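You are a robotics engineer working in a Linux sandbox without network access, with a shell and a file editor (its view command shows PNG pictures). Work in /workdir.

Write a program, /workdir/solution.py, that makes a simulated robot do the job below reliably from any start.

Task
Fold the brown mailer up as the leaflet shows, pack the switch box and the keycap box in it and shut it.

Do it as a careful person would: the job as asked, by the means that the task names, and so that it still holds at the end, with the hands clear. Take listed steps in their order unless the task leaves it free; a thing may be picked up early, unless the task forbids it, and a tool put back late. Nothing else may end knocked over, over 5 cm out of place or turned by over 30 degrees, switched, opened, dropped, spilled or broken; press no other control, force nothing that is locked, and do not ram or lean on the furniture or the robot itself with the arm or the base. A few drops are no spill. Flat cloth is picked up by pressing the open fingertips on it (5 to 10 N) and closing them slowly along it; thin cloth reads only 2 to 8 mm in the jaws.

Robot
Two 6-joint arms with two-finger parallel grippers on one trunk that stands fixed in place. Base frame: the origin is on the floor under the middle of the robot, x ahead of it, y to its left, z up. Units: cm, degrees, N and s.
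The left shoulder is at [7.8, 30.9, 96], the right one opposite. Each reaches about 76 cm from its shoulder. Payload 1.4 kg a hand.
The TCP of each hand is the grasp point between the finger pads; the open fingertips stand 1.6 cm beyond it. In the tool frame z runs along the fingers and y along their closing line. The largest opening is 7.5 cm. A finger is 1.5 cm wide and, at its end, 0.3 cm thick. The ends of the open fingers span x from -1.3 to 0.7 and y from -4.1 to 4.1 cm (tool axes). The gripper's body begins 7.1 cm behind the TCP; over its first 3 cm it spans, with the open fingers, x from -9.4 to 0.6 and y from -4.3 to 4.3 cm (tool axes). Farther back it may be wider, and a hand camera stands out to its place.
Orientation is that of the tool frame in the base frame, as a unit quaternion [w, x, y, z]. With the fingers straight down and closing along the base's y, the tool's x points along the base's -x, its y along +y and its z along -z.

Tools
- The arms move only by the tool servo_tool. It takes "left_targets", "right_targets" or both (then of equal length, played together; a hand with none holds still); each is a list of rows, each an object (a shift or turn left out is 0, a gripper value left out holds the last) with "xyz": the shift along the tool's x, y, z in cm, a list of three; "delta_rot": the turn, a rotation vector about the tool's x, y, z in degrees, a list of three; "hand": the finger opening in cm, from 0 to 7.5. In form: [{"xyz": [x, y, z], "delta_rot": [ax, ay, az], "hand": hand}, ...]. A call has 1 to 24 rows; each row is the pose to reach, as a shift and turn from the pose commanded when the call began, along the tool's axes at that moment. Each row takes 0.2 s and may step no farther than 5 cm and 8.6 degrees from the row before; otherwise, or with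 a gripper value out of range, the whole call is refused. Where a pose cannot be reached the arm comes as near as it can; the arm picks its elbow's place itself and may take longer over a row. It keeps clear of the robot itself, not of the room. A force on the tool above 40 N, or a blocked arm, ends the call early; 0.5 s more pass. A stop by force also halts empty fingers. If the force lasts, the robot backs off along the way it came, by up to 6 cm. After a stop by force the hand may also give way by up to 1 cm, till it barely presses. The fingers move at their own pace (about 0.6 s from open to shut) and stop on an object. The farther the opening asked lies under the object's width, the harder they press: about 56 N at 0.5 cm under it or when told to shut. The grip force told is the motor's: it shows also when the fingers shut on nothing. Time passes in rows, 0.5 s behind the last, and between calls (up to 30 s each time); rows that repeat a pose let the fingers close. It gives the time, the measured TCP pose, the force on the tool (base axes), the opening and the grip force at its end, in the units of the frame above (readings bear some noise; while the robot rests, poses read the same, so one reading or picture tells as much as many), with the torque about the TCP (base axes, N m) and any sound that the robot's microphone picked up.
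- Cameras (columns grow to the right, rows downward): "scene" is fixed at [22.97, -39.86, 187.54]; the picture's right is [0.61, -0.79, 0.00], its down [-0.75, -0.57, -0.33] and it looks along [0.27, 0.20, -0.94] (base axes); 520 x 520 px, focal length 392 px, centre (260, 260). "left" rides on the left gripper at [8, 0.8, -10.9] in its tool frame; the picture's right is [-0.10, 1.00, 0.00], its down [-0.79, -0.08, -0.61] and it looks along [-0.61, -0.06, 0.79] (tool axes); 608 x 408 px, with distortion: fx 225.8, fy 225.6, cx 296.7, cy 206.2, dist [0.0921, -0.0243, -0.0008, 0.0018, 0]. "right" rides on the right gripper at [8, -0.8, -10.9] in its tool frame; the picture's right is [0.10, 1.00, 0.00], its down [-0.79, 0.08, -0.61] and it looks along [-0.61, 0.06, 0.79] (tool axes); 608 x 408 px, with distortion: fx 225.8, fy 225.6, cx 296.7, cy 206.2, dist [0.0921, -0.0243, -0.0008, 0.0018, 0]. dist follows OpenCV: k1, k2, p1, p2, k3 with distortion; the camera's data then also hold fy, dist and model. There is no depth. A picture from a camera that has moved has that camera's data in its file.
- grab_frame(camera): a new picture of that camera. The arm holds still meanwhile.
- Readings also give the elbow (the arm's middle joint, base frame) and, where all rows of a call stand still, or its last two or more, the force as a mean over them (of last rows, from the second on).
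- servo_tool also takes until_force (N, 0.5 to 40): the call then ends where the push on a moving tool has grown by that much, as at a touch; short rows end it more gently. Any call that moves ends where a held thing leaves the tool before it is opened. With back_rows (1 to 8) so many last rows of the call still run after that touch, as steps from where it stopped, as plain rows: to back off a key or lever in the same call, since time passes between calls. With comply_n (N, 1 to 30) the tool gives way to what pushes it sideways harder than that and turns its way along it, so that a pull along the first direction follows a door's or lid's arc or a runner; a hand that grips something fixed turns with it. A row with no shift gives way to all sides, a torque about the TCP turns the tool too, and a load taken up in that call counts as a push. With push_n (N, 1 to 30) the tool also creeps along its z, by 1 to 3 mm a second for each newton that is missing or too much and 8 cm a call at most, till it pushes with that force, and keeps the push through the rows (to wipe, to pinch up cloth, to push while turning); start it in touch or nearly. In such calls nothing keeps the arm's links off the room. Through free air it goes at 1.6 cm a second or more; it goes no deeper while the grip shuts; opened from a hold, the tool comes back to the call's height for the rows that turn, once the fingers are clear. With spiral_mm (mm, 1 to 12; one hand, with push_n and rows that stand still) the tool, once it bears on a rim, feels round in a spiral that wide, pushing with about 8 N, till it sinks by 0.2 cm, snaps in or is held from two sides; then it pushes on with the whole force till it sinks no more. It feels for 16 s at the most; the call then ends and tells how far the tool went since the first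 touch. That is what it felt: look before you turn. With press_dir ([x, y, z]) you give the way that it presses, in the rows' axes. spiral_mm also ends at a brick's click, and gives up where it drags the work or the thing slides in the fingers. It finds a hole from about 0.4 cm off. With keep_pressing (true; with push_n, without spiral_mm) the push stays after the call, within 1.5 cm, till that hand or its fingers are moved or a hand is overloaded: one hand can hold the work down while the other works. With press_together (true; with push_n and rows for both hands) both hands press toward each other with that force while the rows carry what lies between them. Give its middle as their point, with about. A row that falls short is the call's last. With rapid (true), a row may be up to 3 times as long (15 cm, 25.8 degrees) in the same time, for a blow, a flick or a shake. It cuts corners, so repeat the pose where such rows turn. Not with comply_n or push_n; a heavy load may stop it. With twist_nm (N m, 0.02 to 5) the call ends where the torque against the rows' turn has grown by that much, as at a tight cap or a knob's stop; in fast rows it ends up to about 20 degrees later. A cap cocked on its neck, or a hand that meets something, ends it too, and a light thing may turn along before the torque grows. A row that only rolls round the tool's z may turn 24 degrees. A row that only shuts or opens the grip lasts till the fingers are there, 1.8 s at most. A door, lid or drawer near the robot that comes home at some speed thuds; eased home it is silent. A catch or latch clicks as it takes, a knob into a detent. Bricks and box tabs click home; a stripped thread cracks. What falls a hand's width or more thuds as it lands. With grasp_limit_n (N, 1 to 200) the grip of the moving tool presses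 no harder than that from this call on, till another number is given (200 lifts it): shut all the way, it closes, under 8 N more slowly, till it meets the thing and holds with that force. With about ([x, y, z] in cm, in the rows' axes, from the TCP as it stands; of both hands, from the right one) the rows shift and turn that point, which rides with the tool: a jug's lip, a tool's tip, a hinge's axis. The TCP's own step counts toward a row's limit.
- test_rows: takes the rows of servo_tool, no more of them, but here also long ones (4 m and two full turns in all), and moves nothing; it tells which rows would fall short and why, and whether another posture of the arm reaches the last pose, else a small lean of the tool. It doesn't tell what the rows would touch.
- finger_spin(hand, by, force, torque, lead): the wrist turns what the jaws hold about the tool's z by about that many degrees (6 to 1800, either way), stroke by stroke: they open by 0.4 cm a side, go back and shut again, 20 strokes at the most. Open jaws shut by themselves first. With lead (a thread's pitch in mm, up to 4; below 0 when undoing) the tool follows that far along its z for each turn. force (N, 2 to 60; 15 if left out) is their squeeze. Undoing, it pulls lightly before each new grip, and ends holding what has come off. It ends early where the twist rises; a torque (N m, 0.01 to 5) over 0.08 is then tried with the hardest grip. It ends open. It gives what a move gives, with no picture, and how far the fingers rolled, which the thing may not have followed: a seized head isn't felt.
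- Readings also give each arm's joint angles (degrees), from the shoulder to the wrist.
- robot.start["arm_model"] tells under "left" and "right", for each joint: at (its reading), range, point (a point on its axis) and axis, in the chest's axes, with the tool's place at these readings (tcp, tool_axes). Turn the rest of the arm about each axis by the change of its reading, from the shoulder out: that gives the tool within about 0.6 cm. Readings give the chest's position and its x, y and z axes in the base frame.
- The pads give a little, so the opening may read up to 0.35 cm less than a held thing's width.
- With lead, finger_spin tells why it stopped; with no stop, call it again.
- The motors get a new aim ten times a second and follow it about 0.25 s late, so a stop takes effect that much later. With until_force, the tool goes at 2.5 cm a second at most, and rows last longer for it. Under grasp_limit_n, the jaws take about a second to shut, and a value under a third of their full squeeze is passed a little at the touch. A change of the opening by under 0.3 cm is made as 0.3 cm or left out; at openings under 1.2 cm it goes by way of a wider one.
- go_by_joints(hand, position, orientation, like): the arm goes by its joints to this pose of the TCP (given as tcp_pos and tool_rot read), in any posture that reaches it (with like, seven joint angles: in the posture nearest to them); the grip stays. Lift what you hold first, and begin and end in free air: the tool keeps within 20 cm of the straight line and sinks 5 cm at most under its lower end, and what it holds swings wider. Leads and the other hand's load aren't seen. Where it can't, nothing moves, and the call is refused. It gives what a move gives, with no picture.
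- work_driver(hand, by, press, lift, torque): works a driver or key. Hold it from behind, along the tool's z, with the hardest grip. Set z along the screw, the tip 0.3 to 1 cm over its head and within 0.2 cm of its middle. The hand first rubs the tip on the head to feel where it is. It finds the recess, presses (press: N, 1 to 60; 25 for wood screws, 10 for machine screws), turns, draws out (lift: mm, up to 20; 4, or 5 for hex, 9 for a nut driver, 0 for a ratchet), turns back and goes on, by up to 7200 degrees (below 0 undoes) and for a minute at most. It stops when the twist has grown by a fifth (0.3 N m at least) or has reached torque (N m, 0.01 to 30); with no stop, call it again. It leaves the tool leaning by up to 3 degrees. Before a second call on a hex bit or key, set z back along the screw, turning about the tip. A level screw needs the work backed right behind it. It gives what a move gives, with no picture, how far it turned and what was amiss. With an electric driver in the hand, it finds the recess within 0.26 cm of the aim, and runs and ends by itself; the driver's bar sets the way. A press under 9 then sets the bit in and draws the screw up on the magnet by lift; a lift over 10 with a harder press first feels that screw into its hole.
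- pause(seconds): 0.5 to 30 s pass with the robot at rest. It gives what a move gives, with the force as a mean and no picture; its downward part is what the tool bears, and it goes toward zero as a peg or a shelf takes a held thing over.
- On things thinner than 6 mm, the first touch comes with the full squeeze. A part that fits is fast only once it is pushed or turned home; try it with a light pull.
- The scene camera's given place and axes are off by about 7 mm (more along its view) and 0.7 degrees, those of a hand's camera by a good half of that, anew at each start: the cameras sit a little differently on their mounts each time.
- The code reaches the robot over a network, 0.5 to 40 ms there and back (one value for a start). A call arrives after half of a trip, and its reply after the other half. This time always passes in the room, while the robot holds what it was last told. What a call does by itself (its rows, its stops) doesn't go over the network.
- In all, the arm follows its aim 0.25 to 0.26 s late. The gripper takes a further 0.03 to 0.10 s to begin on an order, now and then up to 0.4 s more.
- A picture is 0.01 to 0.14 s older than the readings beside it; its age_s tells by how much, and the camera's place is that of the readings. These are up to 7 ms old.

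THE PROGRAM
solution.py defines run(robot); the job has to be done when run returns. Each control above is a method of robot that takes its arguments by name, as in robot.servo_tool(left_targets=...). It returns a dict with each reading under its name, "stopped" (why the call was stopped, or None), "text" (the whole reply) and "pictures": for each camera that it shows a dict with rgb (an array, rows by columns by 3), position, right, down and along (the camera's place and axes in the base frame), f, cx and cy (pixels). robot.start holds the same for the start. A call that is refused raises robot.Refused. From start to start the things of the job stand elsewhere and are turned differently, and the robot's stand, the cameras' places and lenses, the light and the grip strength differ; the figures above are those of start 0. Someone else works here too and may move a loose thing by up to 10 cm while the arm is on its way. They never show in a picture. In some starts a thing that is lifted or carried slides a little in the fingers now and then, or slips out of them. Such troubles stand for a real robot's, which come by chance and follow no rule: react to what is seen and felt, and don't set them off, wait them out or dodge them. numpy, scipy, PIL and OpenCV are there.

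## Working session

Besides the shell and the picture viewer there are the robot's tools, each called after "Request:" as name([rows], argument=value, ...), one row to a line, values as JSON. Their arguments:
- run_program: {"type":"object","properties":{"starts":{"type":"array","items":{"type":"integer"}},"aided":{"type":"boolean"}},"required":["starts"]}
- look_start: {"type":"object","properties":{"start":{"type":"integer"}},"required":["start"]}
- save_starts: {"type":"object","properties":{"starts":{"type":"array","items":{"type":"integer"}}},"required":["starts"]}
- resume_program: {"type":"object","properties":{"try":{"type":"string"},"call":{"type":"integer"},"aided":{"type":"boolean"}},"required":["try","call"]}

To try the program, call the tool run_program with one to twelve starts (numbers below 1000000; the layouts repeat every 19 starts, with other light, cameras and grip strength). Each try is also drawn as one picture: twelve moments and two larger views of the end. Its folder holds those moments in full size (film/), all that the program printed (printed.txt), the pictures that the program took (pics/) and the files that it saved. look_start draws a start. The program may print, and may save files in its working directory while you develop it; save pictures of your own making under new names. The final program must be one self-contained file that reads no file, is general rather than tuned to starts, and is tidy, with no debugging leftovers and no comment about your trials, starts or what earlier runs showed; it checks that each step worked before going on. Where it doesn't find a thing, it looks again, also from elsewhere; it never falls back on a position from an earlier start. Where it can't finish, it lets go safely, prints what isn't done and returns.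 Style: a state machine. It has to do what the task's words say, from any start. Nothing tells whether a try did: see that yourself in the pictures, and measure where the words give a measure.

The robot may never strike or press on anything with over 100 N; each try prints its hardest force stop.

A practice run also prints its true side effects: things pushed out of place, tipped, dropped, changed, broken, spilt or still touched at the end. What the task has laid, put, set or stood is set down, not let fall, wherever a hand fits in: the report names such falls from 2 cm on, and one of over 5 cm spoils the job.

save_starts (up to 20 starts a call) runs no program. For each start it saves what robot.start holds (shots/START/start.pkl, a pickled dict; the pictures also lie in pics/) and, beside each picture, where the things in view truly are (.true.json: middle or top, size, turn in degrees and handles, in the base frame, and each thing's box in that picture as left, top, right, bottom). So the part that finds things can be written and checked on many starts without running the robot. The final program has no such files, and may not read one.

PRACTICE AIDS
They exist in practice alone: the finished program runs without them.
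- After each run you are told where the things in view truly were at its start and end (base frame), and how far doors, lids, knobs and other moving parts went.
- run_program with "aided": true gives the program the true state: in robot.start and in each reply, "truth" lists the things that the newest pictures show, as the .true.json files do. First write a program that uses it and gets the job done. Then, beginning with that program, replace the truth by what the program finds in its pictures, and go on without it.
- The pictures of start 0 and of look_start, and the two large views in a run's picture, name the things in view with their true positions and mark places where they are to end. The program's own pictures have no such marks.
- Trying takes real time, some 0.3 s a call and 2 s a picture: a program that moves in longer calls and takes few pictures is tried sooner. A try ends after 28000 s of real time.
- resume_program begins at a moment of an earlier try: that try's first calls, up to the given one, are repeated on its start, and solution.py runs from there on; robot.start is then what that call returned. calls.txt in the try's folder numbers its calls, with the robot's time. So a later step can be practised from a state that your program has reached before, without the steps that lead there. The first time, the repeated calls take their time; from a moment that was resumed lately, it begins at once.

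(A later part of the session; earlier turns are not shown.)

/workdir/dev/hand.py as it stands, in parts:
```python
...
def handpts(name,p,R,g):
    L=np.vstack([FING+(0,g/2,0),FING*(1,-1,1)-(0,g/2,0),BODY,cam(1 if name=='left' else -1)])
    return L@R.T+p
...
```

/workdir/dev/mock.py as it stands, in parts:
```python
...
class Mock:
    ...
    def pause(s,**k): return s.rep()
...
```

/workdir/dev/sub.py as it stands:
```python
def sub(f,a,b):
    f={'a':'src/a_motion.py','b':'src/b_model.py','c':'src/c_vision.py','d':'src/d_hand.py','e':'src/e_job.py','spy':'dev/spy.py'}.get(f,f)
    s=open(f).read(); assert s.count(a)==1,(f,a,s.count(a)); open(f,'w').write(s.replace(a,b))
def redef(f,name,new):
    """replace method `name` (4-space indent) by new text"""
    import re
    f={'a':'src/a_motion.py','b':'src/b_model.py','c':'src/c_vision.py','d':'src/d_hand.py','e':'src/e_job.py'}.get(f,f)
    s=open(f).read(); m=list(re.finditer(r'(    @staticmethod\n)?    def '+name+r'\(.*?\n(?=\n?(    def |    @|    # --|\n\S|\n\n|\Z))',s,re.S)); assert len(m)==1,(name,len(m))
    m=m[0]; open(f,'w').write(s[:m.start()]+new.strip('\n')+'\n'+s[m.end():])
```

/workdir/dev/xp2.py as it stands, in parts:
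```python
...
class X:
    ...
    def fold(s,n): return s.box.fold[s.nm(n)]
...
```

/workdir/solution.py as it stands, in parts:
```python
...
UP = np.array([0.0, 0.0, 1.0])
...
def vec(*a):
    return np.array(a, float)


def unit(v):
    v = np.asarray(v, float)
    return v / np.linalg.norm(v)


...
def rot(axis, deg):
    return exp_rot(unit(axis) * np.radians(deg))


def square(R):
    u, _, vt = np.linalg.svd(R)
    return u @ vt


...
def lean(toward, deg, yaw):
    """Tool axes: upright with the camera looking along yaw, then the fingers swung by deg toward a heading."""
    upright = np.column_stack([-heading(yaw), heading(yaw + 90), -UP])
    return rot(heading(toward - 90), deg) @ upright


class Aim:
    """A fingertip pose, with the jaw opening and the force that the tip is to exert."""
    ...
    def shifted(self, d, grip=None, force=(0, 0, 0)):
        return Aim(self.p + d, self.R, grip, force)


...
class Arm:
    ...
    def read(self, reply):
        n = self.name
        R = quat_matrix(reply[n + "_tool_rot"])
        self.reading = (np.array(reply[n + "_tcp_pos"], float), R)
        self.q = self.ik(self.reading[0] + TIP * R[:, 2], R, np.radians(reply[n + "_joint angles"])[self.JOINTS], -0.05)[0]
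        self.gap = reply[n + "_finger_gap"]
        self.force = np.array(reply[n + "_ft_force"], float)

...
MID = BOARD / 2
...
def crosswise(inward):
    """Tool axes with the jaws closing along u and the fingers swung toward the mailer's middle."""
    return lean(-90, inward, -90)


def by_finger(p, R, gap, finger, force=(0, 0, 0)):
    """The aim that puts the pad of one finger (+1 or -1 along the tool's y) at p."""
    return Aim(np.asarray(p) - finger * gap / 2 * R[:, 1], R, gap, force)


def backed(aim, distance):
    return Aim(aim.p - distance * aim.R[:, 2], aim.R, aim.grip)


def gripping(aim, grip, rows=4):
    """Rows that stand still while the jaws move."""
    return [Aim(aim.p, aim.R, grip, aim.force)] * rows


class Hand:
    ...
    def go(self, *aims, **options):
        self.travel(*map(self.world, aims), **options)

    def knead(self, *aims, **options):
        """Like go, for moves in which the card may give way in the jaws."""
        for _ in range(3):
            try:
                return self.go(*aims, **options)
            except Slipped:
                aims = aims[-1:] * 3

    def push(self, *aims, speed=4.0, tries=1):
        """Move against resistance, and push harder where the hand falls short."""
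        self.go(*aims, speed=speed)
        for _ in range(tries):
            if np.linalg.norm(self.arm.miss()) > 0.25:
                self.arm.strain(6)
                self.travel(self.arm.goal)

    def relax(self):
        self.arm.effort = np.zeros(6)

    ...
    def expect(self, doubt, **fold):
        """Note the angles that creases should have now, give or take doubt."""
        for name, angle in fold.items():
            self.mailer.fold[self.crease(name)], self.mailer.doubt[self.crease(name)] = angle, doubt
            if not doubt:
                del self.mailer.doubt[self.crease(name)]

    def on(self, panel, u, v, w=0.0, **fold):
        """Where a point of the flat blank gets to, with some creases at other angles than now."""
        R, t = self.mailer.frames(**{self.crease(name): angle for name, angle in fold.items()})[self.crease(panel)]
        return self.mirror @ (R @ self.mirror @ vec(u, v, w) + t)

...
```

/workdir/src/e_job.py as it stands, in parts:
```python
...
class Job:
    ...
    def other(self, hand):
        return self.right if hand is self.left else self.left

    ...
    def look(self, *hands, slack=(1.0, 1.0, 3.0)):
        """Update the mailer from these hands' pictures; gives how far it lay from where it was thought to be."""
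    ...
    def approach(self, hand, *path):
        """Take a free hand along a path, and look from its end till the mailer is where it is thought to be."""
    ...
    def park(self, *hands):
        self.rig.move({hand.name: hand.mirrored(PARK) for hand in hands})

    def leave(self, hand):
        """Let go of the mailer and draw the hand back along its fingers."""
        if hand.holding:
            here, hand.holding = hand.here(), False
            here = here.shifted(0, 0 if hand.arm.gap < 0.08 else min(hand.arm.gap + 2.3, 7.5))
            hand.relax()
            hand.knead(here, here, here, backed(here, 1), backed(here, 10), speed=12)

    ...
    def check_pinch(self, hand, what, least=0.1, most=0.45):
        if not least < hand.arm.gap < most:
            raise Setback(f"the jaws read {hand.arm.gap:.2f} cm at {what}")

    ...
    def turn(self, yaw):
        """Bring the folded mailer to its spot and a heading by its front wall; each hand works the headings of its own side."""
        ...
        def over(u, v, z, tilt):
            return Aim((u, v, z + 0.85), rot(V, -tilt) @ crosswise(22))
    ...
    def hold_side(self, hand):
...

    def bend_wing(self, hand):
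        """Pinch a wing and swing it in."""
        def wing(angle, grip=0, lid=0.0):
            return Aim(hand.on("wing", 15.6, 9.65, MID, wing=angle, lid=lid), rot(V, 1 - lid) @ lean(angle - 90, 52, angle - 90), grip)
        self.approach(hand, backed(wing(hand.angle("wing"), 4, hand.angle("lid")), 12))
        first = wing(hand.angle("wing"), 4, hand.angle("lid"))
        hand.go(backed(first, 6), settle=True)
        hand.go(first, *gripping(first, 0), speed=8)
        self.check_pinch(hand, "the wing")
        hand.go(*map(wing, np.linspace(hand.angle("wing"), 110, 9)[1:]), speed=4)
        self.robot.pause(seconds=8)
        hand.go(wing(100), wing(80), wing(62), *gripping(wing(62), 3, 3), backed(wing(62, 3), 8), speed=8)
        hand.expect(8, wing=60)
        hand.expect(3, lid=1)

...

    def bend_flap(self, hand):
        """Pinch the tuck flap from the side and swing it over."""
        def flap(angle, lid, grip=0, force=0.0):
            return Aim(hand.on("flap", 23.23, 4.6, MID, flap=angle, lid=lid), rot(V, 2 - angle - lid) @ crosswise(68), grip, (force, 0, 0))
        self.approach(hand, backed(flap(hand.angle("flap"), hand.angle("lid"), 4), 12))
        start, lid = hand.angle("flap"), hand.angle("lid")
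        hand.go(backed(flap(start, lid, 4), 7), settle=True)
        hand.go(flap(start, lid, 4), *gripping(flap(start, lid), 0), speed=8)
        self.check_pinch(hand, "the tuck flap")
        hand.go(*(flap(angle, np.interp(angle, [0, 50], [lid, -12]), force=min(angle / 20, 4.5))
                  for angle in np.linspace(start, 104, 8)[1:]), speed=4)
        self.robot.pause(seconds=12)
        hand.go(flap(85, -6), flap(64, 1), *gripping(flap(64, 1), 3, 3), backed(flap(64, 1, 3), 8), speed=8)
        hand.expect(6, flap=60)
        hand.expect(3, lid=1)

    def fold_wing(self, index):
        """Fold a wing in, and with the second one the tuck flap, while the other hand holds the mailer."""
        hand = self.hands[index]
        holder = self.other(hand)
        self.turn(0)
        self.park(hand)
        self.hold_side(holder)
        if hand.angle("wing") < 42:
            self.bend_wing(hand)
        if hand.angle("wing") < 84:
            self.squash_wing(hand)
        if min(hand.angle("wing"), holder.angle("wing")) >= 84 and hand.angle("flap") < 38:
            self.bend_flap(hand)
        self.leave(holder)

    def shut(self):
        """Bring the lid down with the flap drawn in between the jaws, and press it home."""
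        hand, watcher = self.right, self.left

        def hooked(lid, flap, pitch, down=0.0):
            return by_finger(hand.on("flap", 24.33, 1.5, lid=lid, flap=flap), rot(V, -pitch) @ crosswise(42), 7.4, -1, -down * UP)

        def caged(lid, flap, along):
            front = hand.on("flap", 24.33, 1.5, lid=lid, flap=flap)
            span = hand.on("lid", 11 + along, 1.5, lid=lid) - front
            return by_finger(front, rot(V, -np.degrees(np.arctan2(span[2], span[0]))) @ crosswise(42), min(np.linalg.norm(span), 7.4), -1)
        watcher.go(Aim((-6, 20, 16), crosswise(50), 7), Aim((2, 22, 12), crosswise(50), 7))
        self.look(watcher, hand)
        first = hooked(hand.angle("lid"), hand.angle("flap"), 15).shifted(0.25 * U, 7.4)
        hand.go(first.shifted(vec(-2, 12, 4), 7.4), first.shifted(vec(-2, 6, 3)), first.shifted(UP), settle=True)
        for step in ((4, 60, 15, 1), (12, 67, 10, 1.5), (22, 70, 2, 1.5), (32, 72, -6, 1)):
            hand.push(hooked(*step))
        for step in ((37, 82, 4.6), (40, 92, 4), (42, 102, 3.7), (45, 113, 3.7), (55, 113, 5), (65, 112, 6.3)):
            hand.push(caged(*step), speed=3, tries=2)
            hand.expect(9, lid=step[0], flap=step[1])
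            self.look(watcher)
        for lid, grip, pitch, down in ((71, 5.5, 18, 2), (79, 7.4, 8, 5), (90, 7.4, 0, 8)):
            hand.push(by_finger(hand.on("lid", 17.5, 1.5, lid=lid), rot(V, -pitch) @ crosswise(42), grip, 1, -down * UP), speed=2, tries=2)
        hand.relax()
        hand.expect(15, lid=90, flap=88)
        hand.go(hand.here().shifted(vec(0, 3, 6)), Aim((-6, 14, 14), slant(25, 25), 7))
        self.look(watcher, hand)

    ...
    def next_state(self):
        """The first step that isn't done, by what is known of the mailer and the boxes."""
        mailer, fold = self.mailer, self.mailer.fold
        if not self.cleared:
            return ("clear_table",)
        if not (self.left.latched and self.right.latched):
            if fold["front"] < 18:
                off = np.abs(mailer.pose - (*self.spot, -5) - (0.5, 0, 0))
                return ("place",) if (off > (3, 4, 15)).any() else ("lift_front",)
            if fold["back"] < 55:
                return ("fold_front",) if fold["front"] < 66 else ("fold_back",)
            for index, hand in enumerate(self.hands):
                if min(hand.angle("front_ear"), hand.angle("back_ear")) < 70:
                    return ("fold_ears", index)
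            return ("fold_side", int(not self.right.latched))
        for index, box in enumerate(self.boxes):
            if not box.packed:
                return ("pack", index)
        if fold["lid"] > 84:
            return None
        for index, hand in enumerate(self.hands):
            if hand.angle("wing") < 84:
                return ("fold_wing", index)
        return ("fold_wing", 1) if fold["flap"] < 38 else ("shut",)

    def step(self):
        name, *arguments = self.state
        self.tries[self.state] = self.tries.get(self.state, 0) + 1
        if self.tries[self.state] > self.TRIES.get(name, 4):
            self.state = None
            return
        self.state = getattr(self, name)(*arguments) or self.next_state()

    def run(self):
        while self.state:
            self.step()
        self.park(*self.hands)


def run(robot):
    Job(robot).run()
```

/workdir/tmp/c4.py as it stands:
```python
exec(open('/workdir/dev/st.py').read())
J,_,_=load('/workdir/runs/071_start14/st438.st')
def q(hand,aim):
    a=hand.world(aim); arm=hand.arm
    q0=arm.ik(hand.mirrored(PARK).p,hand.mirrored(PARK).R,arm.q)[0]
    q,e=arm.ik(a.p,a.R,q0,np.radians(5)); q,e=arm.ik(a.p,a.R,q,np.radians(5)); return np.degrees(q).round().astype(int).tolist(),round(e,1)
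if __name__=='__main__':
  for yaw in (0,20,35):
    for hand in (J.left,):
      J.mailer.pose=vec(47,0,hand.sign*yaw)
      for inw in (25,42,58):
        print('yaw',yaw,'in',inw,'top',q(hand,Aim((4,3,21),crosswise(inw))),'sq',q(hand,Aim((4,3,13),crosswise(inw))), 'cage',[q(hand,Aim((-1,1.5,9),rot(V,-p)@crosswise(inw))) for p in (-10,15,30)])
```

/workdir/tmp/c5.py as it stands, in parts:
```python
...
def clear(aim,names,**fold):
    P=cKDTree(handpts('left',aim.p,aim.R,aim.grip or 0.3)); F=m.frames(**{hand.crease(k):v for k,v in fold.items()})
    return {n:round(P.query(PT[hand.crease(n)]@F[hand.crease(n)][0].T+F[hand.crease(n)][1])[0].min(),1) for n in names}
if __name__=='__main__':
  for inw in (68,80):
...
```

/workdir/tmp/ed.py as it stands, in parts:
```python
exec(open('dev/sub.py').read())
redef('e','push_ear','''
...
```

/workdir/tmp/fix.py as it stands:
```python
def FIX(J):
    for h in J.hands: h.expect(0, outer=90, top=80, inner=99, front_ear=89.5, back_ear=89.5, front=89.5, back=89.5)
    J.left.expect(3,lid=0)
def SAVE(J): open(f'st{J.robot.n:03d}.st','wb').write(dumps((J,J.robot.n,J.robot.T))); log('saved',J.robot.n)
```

```bash
cd /workdir; cat > tmp/e.py <<'E'
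exec(open('dev/sub.py').read())
redef('e','bend_wing','''
    def brace(self, hand):
        """Set the mailer square, and have the other hand hold it while this one works on the lid."""
        holder = self.other(hand)
        if not holder.holding:
            self.leave(hand)
            self.turn(0)
            self.park(hand)
            self.hold_side(holder)

    def bend_wing(self, index):
        """Pinch a wing and swing it in."""
        hand = self.hands[index]

        def wing(angle, grip=0, lid=0.0):
            return Aim(hand.on("wing", 15.6, 9.65, MID, wing=angle, lid=lid), rot(V, 1 - lid) @ lean(angle - 90, 52, angle - 90), grip)
        self.brace(hand)
        self.approach(hand, backed(wing(hand.angle("wing"), 4, hand.angle("lid")), 12))
        first = wing(hand.angle("wing"), 4, hand.angle("lid"))
        hand.go(backed(first, 6), settle=True)
        hand.go(first, *gripping(first, 0), speed=8)
        self.check_pinch(hand, "the wing")
        hand.go(*map(wing, np.linspace(hand.angle("wing"), 110, 9)[1:]), speed=4)
        self.robot.pause(seconds=8)
        hand.go(wing(100), wing(80), wing(62), *gripping(wing(62), 3, 3), backed(wing(62, 3), 8), speed=8)
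        hand.expect(8, wing=60)
        hand.expect(3, lid=1)
''')
redef('e','squash','''
    def squash(self, index, name):
        """Sweep a bent wing or flap round with one finger and press it flat on the lid, so that it springs back to square."""
        hand, flap = self.hands[index], name == "flap"
        spot, R, away, most = ((24.9, 1.5), crosswise(56), UP, 5.5) if flap else ((14.8, 10.7), crosswise(70), V, 3.5)

        def sweep(angle, lid, force=0.0):
            p, ahead = (hand.on(name, *spot, -0.6, lid=lid, **{name: a}) for a in (angle, angle + 1))
            return by_finger(p, R, 5, -1, force * unit(ahead - p))

        def astride(grip, behind, force=0.0):
            return by_finger(hand.on(name, *spot, MID, lid=0, **{name: 180}) + behind * U + 0.7 * away, R, grip, 1, -force * away)
        self.brace(hand)
        self.approach(hand, sweep(hand.angle(name), hand.angle("lid")).shifted(2.5 * away + vec(0, 6, 2), 5))
        start, lid = hand.angle(name), hand.angle("lid")
        hand.go(sweep(start, lid).shifted(2.5 * away), settle=True)
        hand.go(sweep(start, lid), *(sweep(angle, lid + flap * np.interp(angle, [start, 80, 95, 135], [0, 6, 5, 0]), min((angle - start) / 8, most))
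                                     for angle in np.linspace(start, 135, 8)[1:]), speed=4)
        hand.push(astride(4, 0.5, most), astride(3, 0.3, most))
        hand.go(*(astride(grip, 0.1, most * min(grip, 1)) for grip in (2, 1, 0.5, 0, 0, 0)))
        hand.relax()
        self.check_pinch(hand, f"the lid and its {name}", 0.35, 1.0)
        self.robot.pause(seconds=15 if flap else 4)
        hand.knead(*(astride(grip, 0.6) for grip in (1.5, 3, 4.5, 6, 7, 7)))
        hand.go(astride(7, 0.6).shifted(7 * away), astride(7, 0.6).shifted(7 * away + vec(0, 6, 3)), speed=12)
        hand.expect(5, **{name: 103})
        self.look(hand)
''')
redef('e','bend_flap','''
    def bend_flap(self):
        """Pinch the tuck flap from the side and swing it over."""
        hand = self.right

        def flap(angle, lid, grip=0, force=0.0):
            return Aim(hand.on("flap", 23.6, 4.4, MID, flap=angle, lid=lid), rot(V, 2 - angle - lid) @ crosswise(66), grip, (force, 0, 0))
        self.brace(hand)
        self.approach(hand, backed(flap(hand.angle("flap"), hand.angle("lid"), 4), 12))
        start, lid = hand.angle("flap"), hand.angle("lid")
        hand.go(backed(flap(start, lid, 4), 7), settle=True)
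        hand.go(flap(start, lid, 4), *gripping(flap(start, lid), 0), speed=8)
        self.check_pinch(hand, "the tuck flap")
        hand.go(*(flap(angle, np.interp(angle, [0, 50], [lid, -12]), force=min(angle / 20, 4.5))
                  for angle in np.linspace(start, 102, 8)[1:]), speed=4)
        self.robot.pause(seconds=12)
        hand.go(flap(85, -6), flap(62, 1), *gripping(flap(62, 1), 3, 3), backed(flap(62, 1, 3), 8), speed=8)
        hand.expect(6, flap=58)
        hand.expect(3, lid=1)
''')
s=open('src/e_job.py').read()
a=s.index("    def fold_wing(self"); b=s.index("    def shut(self")
s=s[:a]+s[b:]
a=s.index("        for index, hand in enumerate(self.hands):\n            if hand.angle(\"wing\") < 84"); b=s.index("    def step(self")
s=s[:a]+'''        for index, hand in enumerate(self.hands):
            if hand.angle("wing") < 35:
                return ("bend_wing", index)
        if fold["flap"] < 90:
            return ("bend_flap",) if fold["flap"] < 38 else ("squash", 1, "flap")
        for index in (1, 0):
            if self.hands[index].angle("wing") < 87:
                return ("squash", index, "wing")
        return ("shut",)

'''+s[b:]
open('src/e_job.py','w').write(s)
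E
python3 tmp/e.py; cat tmp/fix.py > tmp/x.py; cat >> tmp/x.py <<'E'
def XP(J):
    FIX(J); J.state=J.next_state(); J.run()
E
dev/mk 1 shut runs/070_start14/st354.st tmp/x.py; sed -i 's/^CHEAT=/PEEK=1;CHEAT=/' solution.py; grep -n "def run" -A5 src/e_job.py | head -8
```

```text
719:    def run(self):
720-        while self.state:
721-            self.step()
722-        self.park(*self.hands)
723-
724-
725:def run(robot):
726-    Job(robot).run()
```

Request:
resume_program(try="070_start14", call=354, aided=true)

```text
start 14: the program ran to its end; ended at 696 s after 68 calls; force stops 0; side effects: mailer left side is still touched; mailer left inner is still touched; mailer front is still touched; mailer lid is still touched; picture: runs/082_start14/film.png
truly, at the start (base frame, cm): brown mailer middle [36.1, 0.4, 74.1], turned -77.0 degrees; switch box middle [42.2, 24.4, 74.8], turned -14.0 degrees; brown mailer inside top [36.5, 0.5, 74.3], turned -77.0 degrees; keycap box middle [35.9, -25.5, 74.8], turned -23.0 degrees; brown mailer right front ear middle [30.9, -11.9, 74.1], turned to -0.0 degrees (shut 90.0, open 0.0); brown mailer left inner wall middle [31.9, 18.0, 74.1], turned to -0.0 degrees (shut 90.0, open 0.0); brown mailer left wall top middle [32.6, 15.0, 74.1], turned to -0.0 degrees (shut 90.0, open 0.0); brown mailer left outer wall middle [33.4, 11.8, 74.1], turned to -0.0 degrees (shut 90.0, open 0.0); brown mailer right outer wall middle [38.8, -11.0, 74.1], turned to -0.0 degrees (shut 90.0, open 0.0); brown mailer left back ear middle [41.3, 12.7, 74.1], turned to 0.0 degrees (shut 90.0, open 0.0); brown mailer right wall top middle [39.6, -14.2, 74.1], turned to -0.0 degrees (shut 90.0, open 0.0); brown mailer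 right inner wall middle [40.3, -17.2, 74.1], turned to -0.0 degrees (shut 90.0, open 0.0); brown mailer front wall middle [28.3, -1.5, 74.1], turned to 0.0 degrees (shut 90.0, open 0.0); brown mailer left front ear middle [25.9, 9.0, 74.1], turned to -0.0 degrees (shut 90.0, open 0.0); brown mailer left lid wing middle [49.3, 13.7, 74.1], turned to 0.0 degrees (shut 90.0, open 0.0); brown mailer right back ear middle [46.3, -8.2, 74.1], turned to 0.0 degrees (shut 90.0, open 0.0)
truly, at the end (base frame, cm): brown mailer middle [48.1, 0.3, 74.1], turned -92.0 degrees; switch box middle [48.1, 0.6, 75.1], turned -92.0 degrees; brown mailer inside top [48.5, 0.3, 74.3], turned -92.0 degrees; keycap box middle [48.2, 0.0, 76.8], turned 88.0 degrees; brown mailer left front ear middle [45.4, 8.9, 76.9], turned to 89.5 degrees (shut 90.0, open 0.0); brown mailer left wall top middle [48.3, 8.8, 80.0], turned to 77.6 degrees (shut 90.0, open 0.0); brown mailer lid middle [52.1, 0.2, 84.9], turned to 9.6 degrees (shut 90.0, open 0.0); brown mailer left outer wall middle [48.3, 9.2, 77.1], turned to 89.8 degrees (shut 90.0, open 0.0); brown mailer tuck flap middle [48.9, 0.3, 90.9], turned to 51.6 degrees (shut 90.0, open 0.0); brown mailer right lid wing middle [50.1, -8.5, 84.5], turned to 60.9 degrees (shut 90.0, open 0.0); brown mailer left lid wing middle [50.5, 8.9, 84.5], turned to 62.8 degrees (shut 90.0, open 0.0); brown mailer front wall middle [42.9, 0.5, 77.0], turned to 89.6 degrees (shut 90.0, open 0.0); brown mailer back wall middle [53.1, 0.2, 77.1], turned to 91.3 degrees (shut 90.0, open 0.0); brown mailer right wall top middle [47.8, -8.2, 80.0], turned to 80.0 degrees (shut 90.0, open 0.0); brown mailer right inner wall middle [47.8, -7.8, 77.2], turned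 to 99.2 degrees (shut 90.0, open 0.0); brown mailer right outer wall middle [47.8, -8.5, 77.1], turned to 89.6 degrees (shut 90.0, open 0.0)
truly, parts that move: brown mailer right front ear turns from 90 (shut) to 0 (open) degrees: -0 at the start, -0 to 89.5 on the way, 89.4 at the end; brown mailer left inner wall turns from 90 (shut) to 0 (open) degrees: -0 at the start, -0 to 103.3 on the way, 102.7 at the end; brown mailer left wall top turns from 90 (shut) to 0 (open) degrees: -0 at the start, -0 to 79 on the way, 77.6 at the end; brown mailer left outer wall turns from 90 (shut) to 0 (open) degrees: -0 at the start, -0 to 90 on the way, 89.8 at the end; brown mailer right outer wall turns from 90 (shut) to 0 (open) degrees: -0 at the start, -0 to 89.7 on the way, 89.6 at the end; brown mailer left back ear turns from 90 (shut) to 0 (open) degrees: 0 at the start, 0 to 89.5 on the way, 89.5 at the end; brown mailer right wall top turns from 90 (shut) to 0 (open) degrees: -0 at the start, -0 to 80.6 on the way, 80 at the end; brown mailer right inner wall turns from 90 (shut) to 0 (open) degrees: -0 at the start, -0 to 99.9 on the way, 99.2 at the end
```

```bash
cd /workdir; dev/lg 1; dev/tr "approach|park|look|turn|hold_side|leave"
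```

```text
#### runs/082_start14
== bend_wing 0 call 354 t565 M47.7,0.0,-43 B=89 F=90 i-=99 o-=90 t+=79 t-=80| look 358 r q0.99 d-0.2,0.1,-0.6| look 368 r q1.07 d-0.3,0.0,-0.6| look 373 l q0.94 d0.2,0.5,-0.9| peek 379 pause M47.7,0.4,0 F=90 fe+=89 fe-=90 i+=100 i-=100 o+=90 o-=90 w+=108
== bend_wing 1 call 380 t615 M47.7,0.4,0 B=89 F=90 fe+=89 fe-=90 i-=100 o+=90 o-=90 w+=63| look 385 l q1.03 d-0.4,0.0,0.3| look 391 r q0.92 d0.0,-0.3,-0.7| peek 398 pause M47.3,0.0,-3 B=89 F=90 fe+=90 i+=102 i-=99 o+=90 o-=90 w+=63 w-=109
== bend_flap call 399 t654 M47.4,0.0,-2 B=89 F=90 fe+=90 i+=102 i-=99 o+=90 o-=90 w+=63 w-=63| look 402 r q0.66 d0.2,0.2,1.9| peek 407 pause M48.3,0.5,0 B=86 T=90 F=90 fe+=90 i+=103 i-=99 o+=90 w+=63 w-=63
== squash 1 flap call 408 t682 M48.2,0.4,-1 B=90 T=53 F=90 fe+=90 i+=103 o+=90 o-=90 w+=63 w-=63| look 411 r q0.87 d-0.1,0.9,0.2! T59/53
FAIL 419 Setback the jaws read 0.00 cm at the lid and its flap ['step:1540', 'squash:1448', 'check_pinch:1152'] M48.1,0.3,-2 B=91 T=52 F=90 fe+=90 i+=103 i-=99 L=10 o+=90 w+=63 w-=61|
361 carry:1193   r(-5.0,2.9,3.4) e(0.1,-0.1,0.0) g0.24 M47.6,0.0,0
362 carry:1193   r(-5.0,2.9,3.4) e(0.1,-0.1,0.1) g0.24 M47.5,-0.1,0
374 bend_wing:1419   l(5.0,14.2,14.4) e(-0.0,-0.2,0.2) g4.01 M47.6,0.4,0
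375 bend_wing:1419   l(5.0,14.4,14.3) e(0.0,0.0,-0.0) g4.01 M47.6,0.4,0
376 bend_wing:1420   l(5.0,9.6,10.5) e(-0.1,-0.0,-0.1) g0.22 M47.6,0.4,0
377 bend_wing:1422   l(3.0,6.6,10.7) e(-0.4,-0.5,0.0) g0.22 M47.7,0.4,0 w+=107
378 bend_wing:1423 paus  M47.7,0.4,0
380 bend_wing:1424   l(-1.9,11.6,15.6) e(-0.0,-0.0,-0.0) g3.00 M47.7,0.4,0 w+=63
392 bend_wing:1419   r(5.1,14.0,14.3) e(-0.0,-0.3,0.0) g3.96 M47.3,0.0,-2
393 bend_wing:1419   r(4.9,14.2,14.3) e(-0.2,-0.1,-0.0) g3.96 M47.3,0.0,-2
394 bend_wing:1419   r(5.2,14.4,14.4) e(0.1,0.1,0.1) g3.96 M47.3,0.0,-2
395 bend_wing:1420   r(5.1,9.5,10.4) e(-0.0,-0.2,-0.2) g0.22 M47.3,0.0,-2
396 bend_wing:1422   r(3.3,7.0,10.4) e(-0.2,-0.1,-0.2) g0.22 M47.3,0.0,-3 w-=108
397 bend_wing:1423 paus  M47.3,0.0,-3
399 bend_wing:1424   r(-1.9,11.6,15.8) e(0.0,0.0,0.1) g3.00 M47.4,0.0,-2 w-=63
403 bend_flap:1464   r(5.2,10.7,21.4) e(-0.1,-0.1,-0.0) g4.01 M47.4,0.0,-3
404 bend_flap:1465   r(5.1,4.4,18.3) e(-0.1,0.0,-0.3) g0.22 M47.4,0.0,-3
405 bend_flap:1467   r(4.8,4.2,16.2) e(0.1,-0.2,0.4) g0.22 M48.3,0.4,0 B=86 T=90 t+=77
406 bend_flap:1469 paus  M48.3,0.5,0
408 bend_flap:1470   r(-0.1,11.7,18.7) e(-0.0,0.0,-0.0) g3.00 M48.2,0.4,-1 B=90 T=53
412 squash:1442   r(4.3,1.3,21.2) e(-0.2,-0.2,0.1) g5.02 M48.1,0.3,-1
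413 squash:1442   r(4.7,1.4,21.1) e(0.1,-0.1,0.0) g5.02 M48.1,0.3,-1
414 squash:1442   r(4.4,1.6,20.9) e(-0.1,0.1,-0.2) g5.02 M48.1,0.3,-1
415 squash:1442   r(4.9,1.4,21.7) e(0.4,-0.1,0.7) g5.02 M48.1,0.3,-1
416 squash:1443   r(6.6,1.3,16.5) e(2.3,-0.2,2.9) g4.99 M48.1,0.3,-1 L=6
417 squash:1445   r(5.1,1.2,14.0) e(1.0,-0.3,1.3) g2.98 M48.1,0.3,-1 L=14
418 squash:1445   r(5.0,1.2,13.7) e(0.9,-0.3,1.0) g2.98 M48.1,0.3,-1
419 squash:1446   r(5.2,1.7,12.5) e(-0.1,0.2,-0.1) g0.00 M48.1,0.3,-2 L=10 w-=61
```

```bash
cd /workdir; cat > tmp/c6.py <<'E'
exec(open('/workdir/tmp/c5.py').read().split("if __name__=='__main__'")[0])
P=lambda *a: print(*[str(x).replace('np.float64','').replace("'",'') for x in a])
print(np.degrees(hand.arm.limits).round().tolist())
for x in (47,52):
 m.pose=vec(x,0,0)
 for (u,v),ln in (((15.6,9.65),52),((14.2,9.9),62),((14.2,9.9),70),((14.6,10.3),70),((14.2,9.9),78)):
  P('x',x,(u,v),ln)
  for a in (0,60,90,110):
    aim=Aim(hand.on("wing", u, v, MID, wing=a, lid=0), lean(a - 90, ln, a - 90), 0)
    c=clear(aim,('flap','top','front'),wing=a,flap=104)
    need=next(t for t in range(104,0,-4) if clear(aim,('flap',),wing=a,flap=t)['flap']>0.2)
    P('    ',a,list(c.values()),'T',need,q(hand,aim),'low',handpts('left',aim.p,aim.R,3)[:,2].min().round(1))
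E
python3 tmp/c6.py
```

```text
[[-148.0, 173.0], [-88.0, 118.0], [2.0, 175.0], [-88.0, 88.0], [2.0, 178.0], [-118.0, 118.0]]
x 47 (15.6, 9.65) 52
     0 [(2.9), (4.4), (11.0)] T 104 ([11, 47, 74, 45, 39, -73], (0.0)) low 10.1
     60 [(1.1), (4.1), (8.5)] T 104 ([24, 24, 120, -16, 85, -4], (0.0)) low 10.1
     90 [(0.1), (4.1), (7.4)] T 24 ([34, 27, 113, -7, 116, 23], (0.0)) low 10.1
     110 [(0.0), (4.2), (6.5)] T 12 ([39, 35, 99, 13, 132, 45], (0.0)) low 10.1
x 47 (14.2, 9.9) 62
     0 [(4.3), (3.1), (10.5)] T 104 ([8, 49, 79, 37, 29, -74], (0.0)) low 6.2
     60 [(1.5), (2.7), (6.3)] T 104 ([24, 27, 131, -40, 85, -3], (0.0)) low 6.2
     90 [(0.1), (2.6), (5.5)] T 52 ([36, 30, 124, -30, 122, 19], (0.0)) low 6.2
     110 [(0.1), (2.8), (4.5)] T 32 ([42, 36, 108, -6, 141, 41], (0.0)) low 6.2
x 47 (14.2, 9.9) 70
     0 [(5.0), (3.0), (10.5)] T 104 ([6, 51, 82, 32, 21, -74], (0.0)) low 4.2
     60 [(2.2), (2.6), (5.5)] T 104 ([23, 31, 136, -57, 84, -2], (0.0)) low 4.2
     90 [(0.2), (2.6), (4.6)] T 100 ([38, 33, 129, -48, 125, 15], (0.0)) low 4.2
     110 [(0.1), (2.7), (3.6)] T 60 ([44, 38, 113, -22, 147, 35], (0.0)) low 4.2
x 47 (14.6, 10.3) 70
     0 [(5.2), (3.5), (10.7)] T 104 ([5, 50, 81, 34, 21, -75], (0.0)) low 4.6
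     60 [(2.4), (3.1), (5.8)] T 104 ([23, 30, 137, -57, 84, -2], (0.0)) low 4.6
     90 [(0.3), (3.0), (5.1)] T 104 ([38, 32, 130, -47, 126, 15], (0.0)) low 4.6
     110 [(0.1), (3.2), (4.1)] T 68 ([44, 37, 114, -21, 148, 35], (0.0)) low 4.6
x 47 (14.2, 9.9) 78
     0 [(5.5), (2.9), (10.5)] T 104 ([4, 52, 85, 24, 13, -71], (0.0)) low 2.3
     60 [(2.8), (2.6), (4.4)] T 104 ([23, 37, 140, -75, 83, -1], (0.0)) low 2.3
     90 [(0.9), (2.6), (4.0)] T 104 ([39, 39, 133, -66, 128, 10], (0.0)) low 2.4
     110 [(0.1), (2.7), (3.0)] T 100 ([45, 42, 118, -43, 153, 24], (0.0)) low 2.4
x 52 (15.6, 9.65) 52
     0 [(2.9), (4.4), (11.0)] T 104 ([10, 62, 47, 59, 39, -74], (0.0)) low 10.1
     60 [(1.1), (4.1), (8.5)] T 104 ([21, 32, 106, -11, 83, -5], (0.0)) low 10.1
     90 [(0.1), (4.1), (7.4)] T 24 ([30, 35, 101, -4, 114, 20], (0.0)) low 10.1
     110 [(0.0), (4.2), (6.5)] T 12 ([35, 42, 86, 15, 130, 41], (0.0)) low 10.1
x 52 (14.2, 9.9) 62
     0 [(4.3), (3.1), (10.5)] T 104 ([7, 62, 54, 51, 29, -75], (0.0)) low 6.2
     60 [(1.5), (2.7), (6.3)] T 104 ([21, 34, 118, -34, 82, -4], (0.0)) low 6.2
     90 [(0.1), (2.6), (5.5)] T 52 ([32, 36, 113, -27, 118, 17], (0.0)) low 6.2
     110 [(0.1), (2.8), (4.5)] T 32 ([37, 42, 97, -5, 138, 36], (0.0)) low 6.2
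x 52 (14.2, 9.9) 70
     0 [(5.0), (3.0), (10.5)] T 104 ([5, 63, 58, 45, 21, -75], (0.0)) low 4.2
     60 [(2.2), (2.6), (5.5)] T 104 ([21, 37, 124, -50, 81, -3], (0.0)) low 4.2
     90 [(0.2), (2.6), (4.6)] T 100 ([33, 38, 118, -43, 121, 13], (0.0)) low 4.2
     110 [(0.1), (2.7), (3.6)] T 60 ([39, 44, 103, -21, 144, 30], (0.0)) low 4.2
x 52 (14.6, 10.3) 70
     0 [(5.2), (3.5), (10.7)] T 104 ([5, 63, 57, 48, 21, -76], (0.0)) low 4.6
     60 [(2.4), (3.1), (5.8)] T 104 ([20, 35, 125, -50, 81, -3], (0.0)) low 4.6
     90 [(0.3), (3.0), (5.1)] T 104 ([34, 37, 119, -43, 122, 13], (0.0)) low 4.6
     110 [(0.1), (3.2), (4.1)] T 68 ([40, 43, 103, -21, 144, 30], (0.0)) low 4.6
x 52 (14.2, 9.9) 78
     0 [(5.5), (2.9), (10.5)] T 104 ([4, 64, 62, 37, 13, -72], (0.0)) low 2.3
     60 [(2.8), (2.6), (4.4)] T 104 ([20, 41, 128, -67, 80, -2], (0.0)) low 2.3
     90 [(0.9), (2.6), (4.0)] T 104 ([35, 43, 122, -61, 124, 8], (0.0)) low 2.4
     110 [(0.1), (2.7), (3.0)] T 100 ([41, 47, 107, -41, 148, 20], (0.0)) low 2.4
```

```bash
cd /workdir; cat > tmp/e.py <<'E'
exec(open('dev/sub.py').read())
redef('e','brace','''
    def hold_lid(self, hand):
        """Pinch the lid from the side, reaching across its flat wing."""
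        def lid(v, grip, lift=0.0):
            angle = hand.angle("lid")
            return Aim(hand.on("lid", 13.7 + lift, v, MID, lid=angle), rot(V, -angle) @ crosswise(70), grip)
        self.approach(hand, lid(19, 5, 3))
        hand.go(lid(13.5, 5), settle=True)
        hand.holding = True
        hand.go(lid(6.3, 5), *gripping(lid(6.3, 0), 0), speed=8)
        self.check_pinch(hand, "the lid")
        hand.expect(3, lid=0)
        hand.go(lid(6.3, 0), speed=4)

    def brace(self, hand, hold):
        """Set the mailer square, and have the other hand take this hold on it unless it has one."""
        holder = self.other(hand)
        if not holder.holding:
            self.leave(hand)
            self.turn(0)
            self.park(hand)
            hold(holder)
''')
sub('e','''            return Aim(hand.on("wing", 15.6, 9.65, MID, wing=angle, lid=lid), rot(V, 1 - lid) @ lean(angle - 90, 52, angle - 90), grip)
        self.brace(hand)''','''            return Aim(hand.on("wing", 14.6, 10.2, MID, wing=angle, lid=lid), rot(V, 1 - lid) @ lean(angle - 90, 72, angle - 90), grip)
        self.brace(hand, self.hold_side)''')
sub('e','''hand.angle("wing"), 110, 9)''','''hand.angle("wing"), 100, 9)''')
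sub('e','''wing(100), wing(80), wing(62), *gripping(wing(62), 3, 3), backed(wing(62, 3), 8), speed=8)
        hand.expect(8, wing=60)''','''wing(80), wing(58), *gripping(wing(58), 3, 3), backed(wing(58, 3), 8), speed=8)
        hand.expect(8, wing=57)''')
sub('e','''        self.brace(hand)
        self.approach(hand, sweep''','''        self.brace(hand, self.hold_lid if flap else self.hold_side)
        self.approach(hand, sweep''')
sub('e','''        self.brace(hand)
        self.approach(hand, backed(flap''','''        self.brace(hand, self.hold_lid)
        self.approach(hand, backed(flap''')
sub('e','''        hand.go(sweep(start, lid), *(sweep(angle, lid + flap * np.interp(angle, [start, 80, 95, 135], [0, 6, 5, 0]), min((angle - start) / 8, most))
                                     for angle in np.linspace(start, 135, 8)[1:]), speed=4)
        hand.push(astride(4, 0.5, most), astride(3, 0.3, most))
''','''        for angle in np.linspace(start, 135, 6):
            hand.push(sweep(angle, lid, min(1 + (angle - start) / 8, most)))
        hand.go(astride(4, 0.5, most), astride(3, 0.3, most), speed=4)
''')
sub('e','''        hand.go(*(flap(angle, np.interp(angle, [0, 50], [lid, -12]), force=min(angle / 20, 4.5))
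                  for angle in np.linspace(start, 102, 8)[1:]), speed=4)
        self.robot.pause(seconds=12)
        hand.go(flap(85, -6), flap(62, 1), *gripping(flap(62, 1), 3, 3), backed(flap(62, 1, 3), 8), speed=8)
        hand.expect(6, flap=58)
        hand.expect(3, lid=1)''','''        hand.go(*(flap(angle, -angle / 12, force=min(angle / 20, 2)) for angle in np.linspace(start, 102, 8)[1:]), speed=4)
        self.robot.pause(seconds=12)
        hand.go(flap(85, -4), flap(60, 0), *gripping(flap(60, 0), 3, 3), backed(flap(60, 0, 3), 8), speed=8)
        hand.expect(6, flap=58)''')
s=open('src/e_job.py').read()
a=s.index("        for index, hand in enumerate(self.hands):\n            if hand.angle(\"wing\") < 35"); b=s.index("    def step(self")
s=s[:a]+'''        if fold["flap"] < 90:
            return ("bend_flap",) if fold["flap"] < 38 else ("squash", 1, "flap")
        for index in (1, 0):
            wing = self.hands[index].angle("wing")
            if wing < 87:
                return ("bend_wing", index) if wing < 35 else ("squash", index, "wing")
        return ("shut",)

'''+s[b:]
open('src/e_job.py','w').write(s)
E
python3 tmp/e.py; grep -h "def XP" -A25 runs/078_start14/*.py 2>/dev/null | head -40; ls runs/078_start14 | head -20; dev/mk 1 shut runs/070_start14/st354.st tmp/x.py; sed -i 's/^CHEAT=/PEEK=1;CHEAT=/' solution.py; python3 dev/mock3.py 14 | tail -5
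```

```text
def XP(J):
    hand=J.right; name='flap'; spot=(24.9,3); R=crosswise(58)
    def flap(angle, grip=0):
        return Aim(hand.on("flap", 23.43, 4.6, MID, flap=angle), rot(V, -angle) @ crosswise(72), grip)
    J.approach(hand, backed(flap(0, 4), 12))
    hand.go(backed(flap(0, 4), 6), settle=True)
    hand.go(flap(0, 4), *gripping(flap(0), 0), speed=8)
    for a in (30,60,90,110): hand.go(flap(a-15),flap(a),speed=4); peek('p')
    J.robot.pause(seconds=5)
    hand.go(flap(85), flap(58), *gripping(flap(58), 3, 3), backed(flap(58, 3), 8), speed=8); hand.expect(8,flap=56); peek('rel'); SAVE(J)
    def sweep(angle, force=0.0):
        p, ahead = (hand.on(name, *spot, -0.6, lid=0, **{name: a}) for a in (angle, angle + 1))
        return by_finger(p, R, 4.9, -1, force * unit(ahead - p))
    def astride(grip, behind):
        return by_finger(hand.on(name, 24.2,3, MID, lid=0, **{name: 180}) + behind * U, R, grip, 1)
    a=sweep(58).shifted(2.5*UP,4.9)
    J.approach(hand, a.shifted(vec(0,7,1), 4.9))
    hand.go(a,settle=True)
    for a,f in ((60,1),(75,3),(90,4.5),(105,5.5),(120,5.5),(135,5.5)):
        hand.push(sweep(a,f),speed=4); peek('s')
    for k,dwell in enumerate((15,30)):
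        hand.go(*(astride(grip, 0.3) for grip in (3, 2, 1, 0, 0, 0, 0))); hand.relax(); hand.go(astride(0,.3)); peek('sq')
        if hand.arm.gap<.2: return
        if dwell: J.robot.pause(seconds=dwell)
        hand.knead(*(astride(grip, 0.6) for grip in (1.5, 3, 4.5, 6, 7, 7))); peek(f'open{dwell}')
        if k<1: hand.go(astride(7,.6).shifted(4*UP,7),sweep(80),sweep(112,3),sweep(135,4),speed=5)
calls.txt
film
film.png
log.txt
look378.pk
look395.pk
pics
printed.txt
solution.py
st392.st
st437.st
trace.txtTraceback (most recent call last):
  File "solution.py", line 1662, in run
    try: globals().get('XP',Job.run)(JOB); log('END',spy.n,spy.tsum(True),*[f"{b.name[:3]} {fm(spy.T[b.name]['centre'])}" for b in JOB.boxes if b.name in spy.T])
         ~~~~~~~~~~~~~~~~~~~~~~~~~~~^^^^^
  File "solution.py", line 1671, in XP
    FIX(J); J.state=J.next_state(); J.run()
                                    ~~~~~^^
  File "solution.py", line 1553, in run
    self.step()
    ~~~~~~~~~^^
  File "solution.py", line 1651, in step
    spy=J.robot; log('==',*J.state,'call',spy.n,'t%.0f'%J.rig.reply['time_s'],spy.tsum(True))
                                                                              ~~~~~~~~^^^^^^
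  File "solution.py", line 1584, in tsum
    for k,v in sorted(s.folds().items()):
                      ~~~~~~~^^
  File "solution.py", line 1577, in folds
    def folds(s): return {TN[n[13:]]:t['now'] for n,t in s.T.items() if n[13:] in TN and n in s.fresh}
                                                                                              ^^^^^^^
  File "solution.py", line 1588, in __getattr__
    f=getattr(s.r,k)
AttributeError: 'Mock' object has no attribute 'fresh'

During handling of the above exception, another exception occurred:

Traceback (most recent call last):
  File "/workdir/dev/mock3.py", line 72, in <module>
    G['run'](m)
    ~~~~~~~~^^^
  File "solution.py", line 1664, in run
    log('FAIL',spy.n,type(e).__name__,str(e)[:150],[f'{f.name}:{f.lineno}' for f in traceback.extract_tb(e.__traceback__)[4:]],spy.tsum(True))
                                                                                                                               ~~~~~~~~^^^^^^
  File "solution.py", line 1584, in tsum
    for k,v in sorted(s.folds().items()):
                      ~~~~~~~^^
  File "solution.py", line 1577, in folds
    def folds(s): return {TN[n[13:]]:t['now'] for n,t in s.T.items() if n[13:] in TN and n in s.fresh}
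                                                                                              ^^^^^^^
  File "solution.py", line 1588, in __getattr__
    f=getattr(s.r,k)
AttributeError: 'Mock' object has no attribute 'fresh'
```

Request:
resume_program(try="070_start14", call=354, aided=true)

```text
start 14: the program ran to its end; ended at 784 s after 134 calls; force stops 0; side effects: none; picture: runs/083_start14/film.png
truly, at the start (base frame, cm): brown mailer middle [36.1, 0.4, 74.1], turned -77.0 degrees; switch box middle [42.2, 24.4, 74.8], turned -14.0 degrees; brown mailer inside top [36.5, 0.5, 74.3], turned -77.0 degrees; keycap box middle [35.9, -25.5, 74.8], turned -23.0 degrees; brown mailer right front ear middle [30.9, -11.9, 74.1], turned to -0.0 degrees (shut 90.0, open 0.0); brown mailer left inner wall middle [31.9, 18.0, 74.1], turned to -0.0 degrees (shut 90.0, open 0.0); brown mailer left wall top middle [32.6, 15.0, 74.1], turned to -0.0 degrees (shut 90.0, open 0.0); brown mailer left outer wall middle [33.4, 11.8, 74.1], turned to -0.0 degrees (shut 90.0, open 0.0); brown mailer right outer wall middle [38.8, -11.0, 74.1], turned to -0.0 degrees (shut 90.0, open 0.0); brown mailer left back ear middle [41.3, 12.7, 74.1], turned to 0.0 degrees (shut 90.0, open 0.0); brown mailer right wall top middle [39.6, -14.2, 74.1], turned to -0.0 degrees (shut 90.0, open 0.0); brown mailer right inner wall middle [40.3, -17.2, 74.1], turned to -0.0 degrees (shut 90.0, open 0.0); brown mailer front wall middle [28.3, -1.5, 74.1], turned to 0.0 degrees (shut 90.0, open 0.0); brown mailer left front ear middle [25.9, 9.0, 74.1], turned to -0.0 degrees (shut 90.0, open 0.0); brown mailer left lid wing middle [49.3, 13.7, 74.1], turned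 to 0.0 degrees (shut 90.0, open 0.0); brown mailer right back ear middle [46.3, -8.2, 74.1], turned to 0.0 degrees (shut 90.0, open 0.0)
truly, at the end (base frame, cm): brown mailer middle [45.4, -2.5, 74.1], turned -91.0 degrees; switch box middle [45.6, -1.9, 75.1], turned -92.0 degrees; brown mailer inside top [45.8, -2.5, 74.3], turned -91.0 degrees; keycap box middle [45.8, -2.4, 76.8], turned 89.0 degrees; folded teal t-shirt middle [46.4, -52.6, 76.9], turned -89.0 degrees; folded black t-shirt middle [48.1, -52.1, 74.9], turned -91.0 degrees; brown mailer right lid wing middle [48.3, -9.9, 85.0], turned to 100.4 degrees (shut 90.0, open 0.0); brown mailer right wall top middle [45.2, -11.0, 80.0], turned to 79.3 degrees (shut 90.0, open 0.0); brown mailer right outer wall middle [45.2, -11.4, 77.1], turned to 89.6 degrees (shut 90.0, open 0.0); brown mailer right inner wall middle [45.2, -10.7, 77.3], turned to 99.9 degrees (shut 90.0, open 0.0); brown mailer left wall top middle [45.5, 6.0, 80.0], turned to 78.5 degrees (shut 90.0, open 0.0); brown mailer left lid wing middle [48.6, 4.7, 85.0], turned to 100.5 degrees (shut 90.0, open 0.0); brown mailer tuck flap middle [48.0, -2.6, 89.3], turned to 103.8 degrees (shut 90.0, open 0.0); brown mailer left outer wall middle [45.5, 6.3, 77.1], turned to 89.6 degrees (shut 90.0, open 0.0); brown mailer left inner wall middle [45.5, 5.6, 77.3], turned to 100.7 degrees (shut 90.0, open 0.0); brown mailer lid middle [50.5, -2.6, 84.9], turned to -0.3 degrees (shut 90.0, open 0.0)
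truly, parts that move: brown mailer right front ear turns from 90 (shut) to 0 (open) degrees: -0 at the start, -0 to 89.9 on the way, 89.4 at the end; brown mailer left inner wall turns from 90 (shut) to 0 (open) degrees: -0 at the start, -0 to 100.7 on the way, 100.7 at the end; brown mailer left wall top turns from 90 (shut) to 0 (open) degrees: -0 at the start, -0 to 79 on the way, 78.5 at the end; brown mailer left outer wall turns from 90 (shut) to 0 (open) degrees: -0 at the start, -0 to 89.6 on the way, 89.6 at the end; brown mailer right outer wall turns from 90 (shut) to 0 (open) degrees: -0 at the start, -0 to 90.4 on the way, 89.6 at the end; brown mailer left back ear turns from 90 (shut) to 0 (open) degrees: 0 at the start, 0 to 89.5 on the way, 89.5 at the end; brown mailer right wall top turns from 90 (shut) to 0 (open) degrees: -0 at the start, -0 to 80.4 on the way, 79.3 at the end; brown mailer right inner wall turns from 90 (shut) to 0 (open) degrees: -0 at the start, -0 to 100.6 on the way, 99.9 at the end
```

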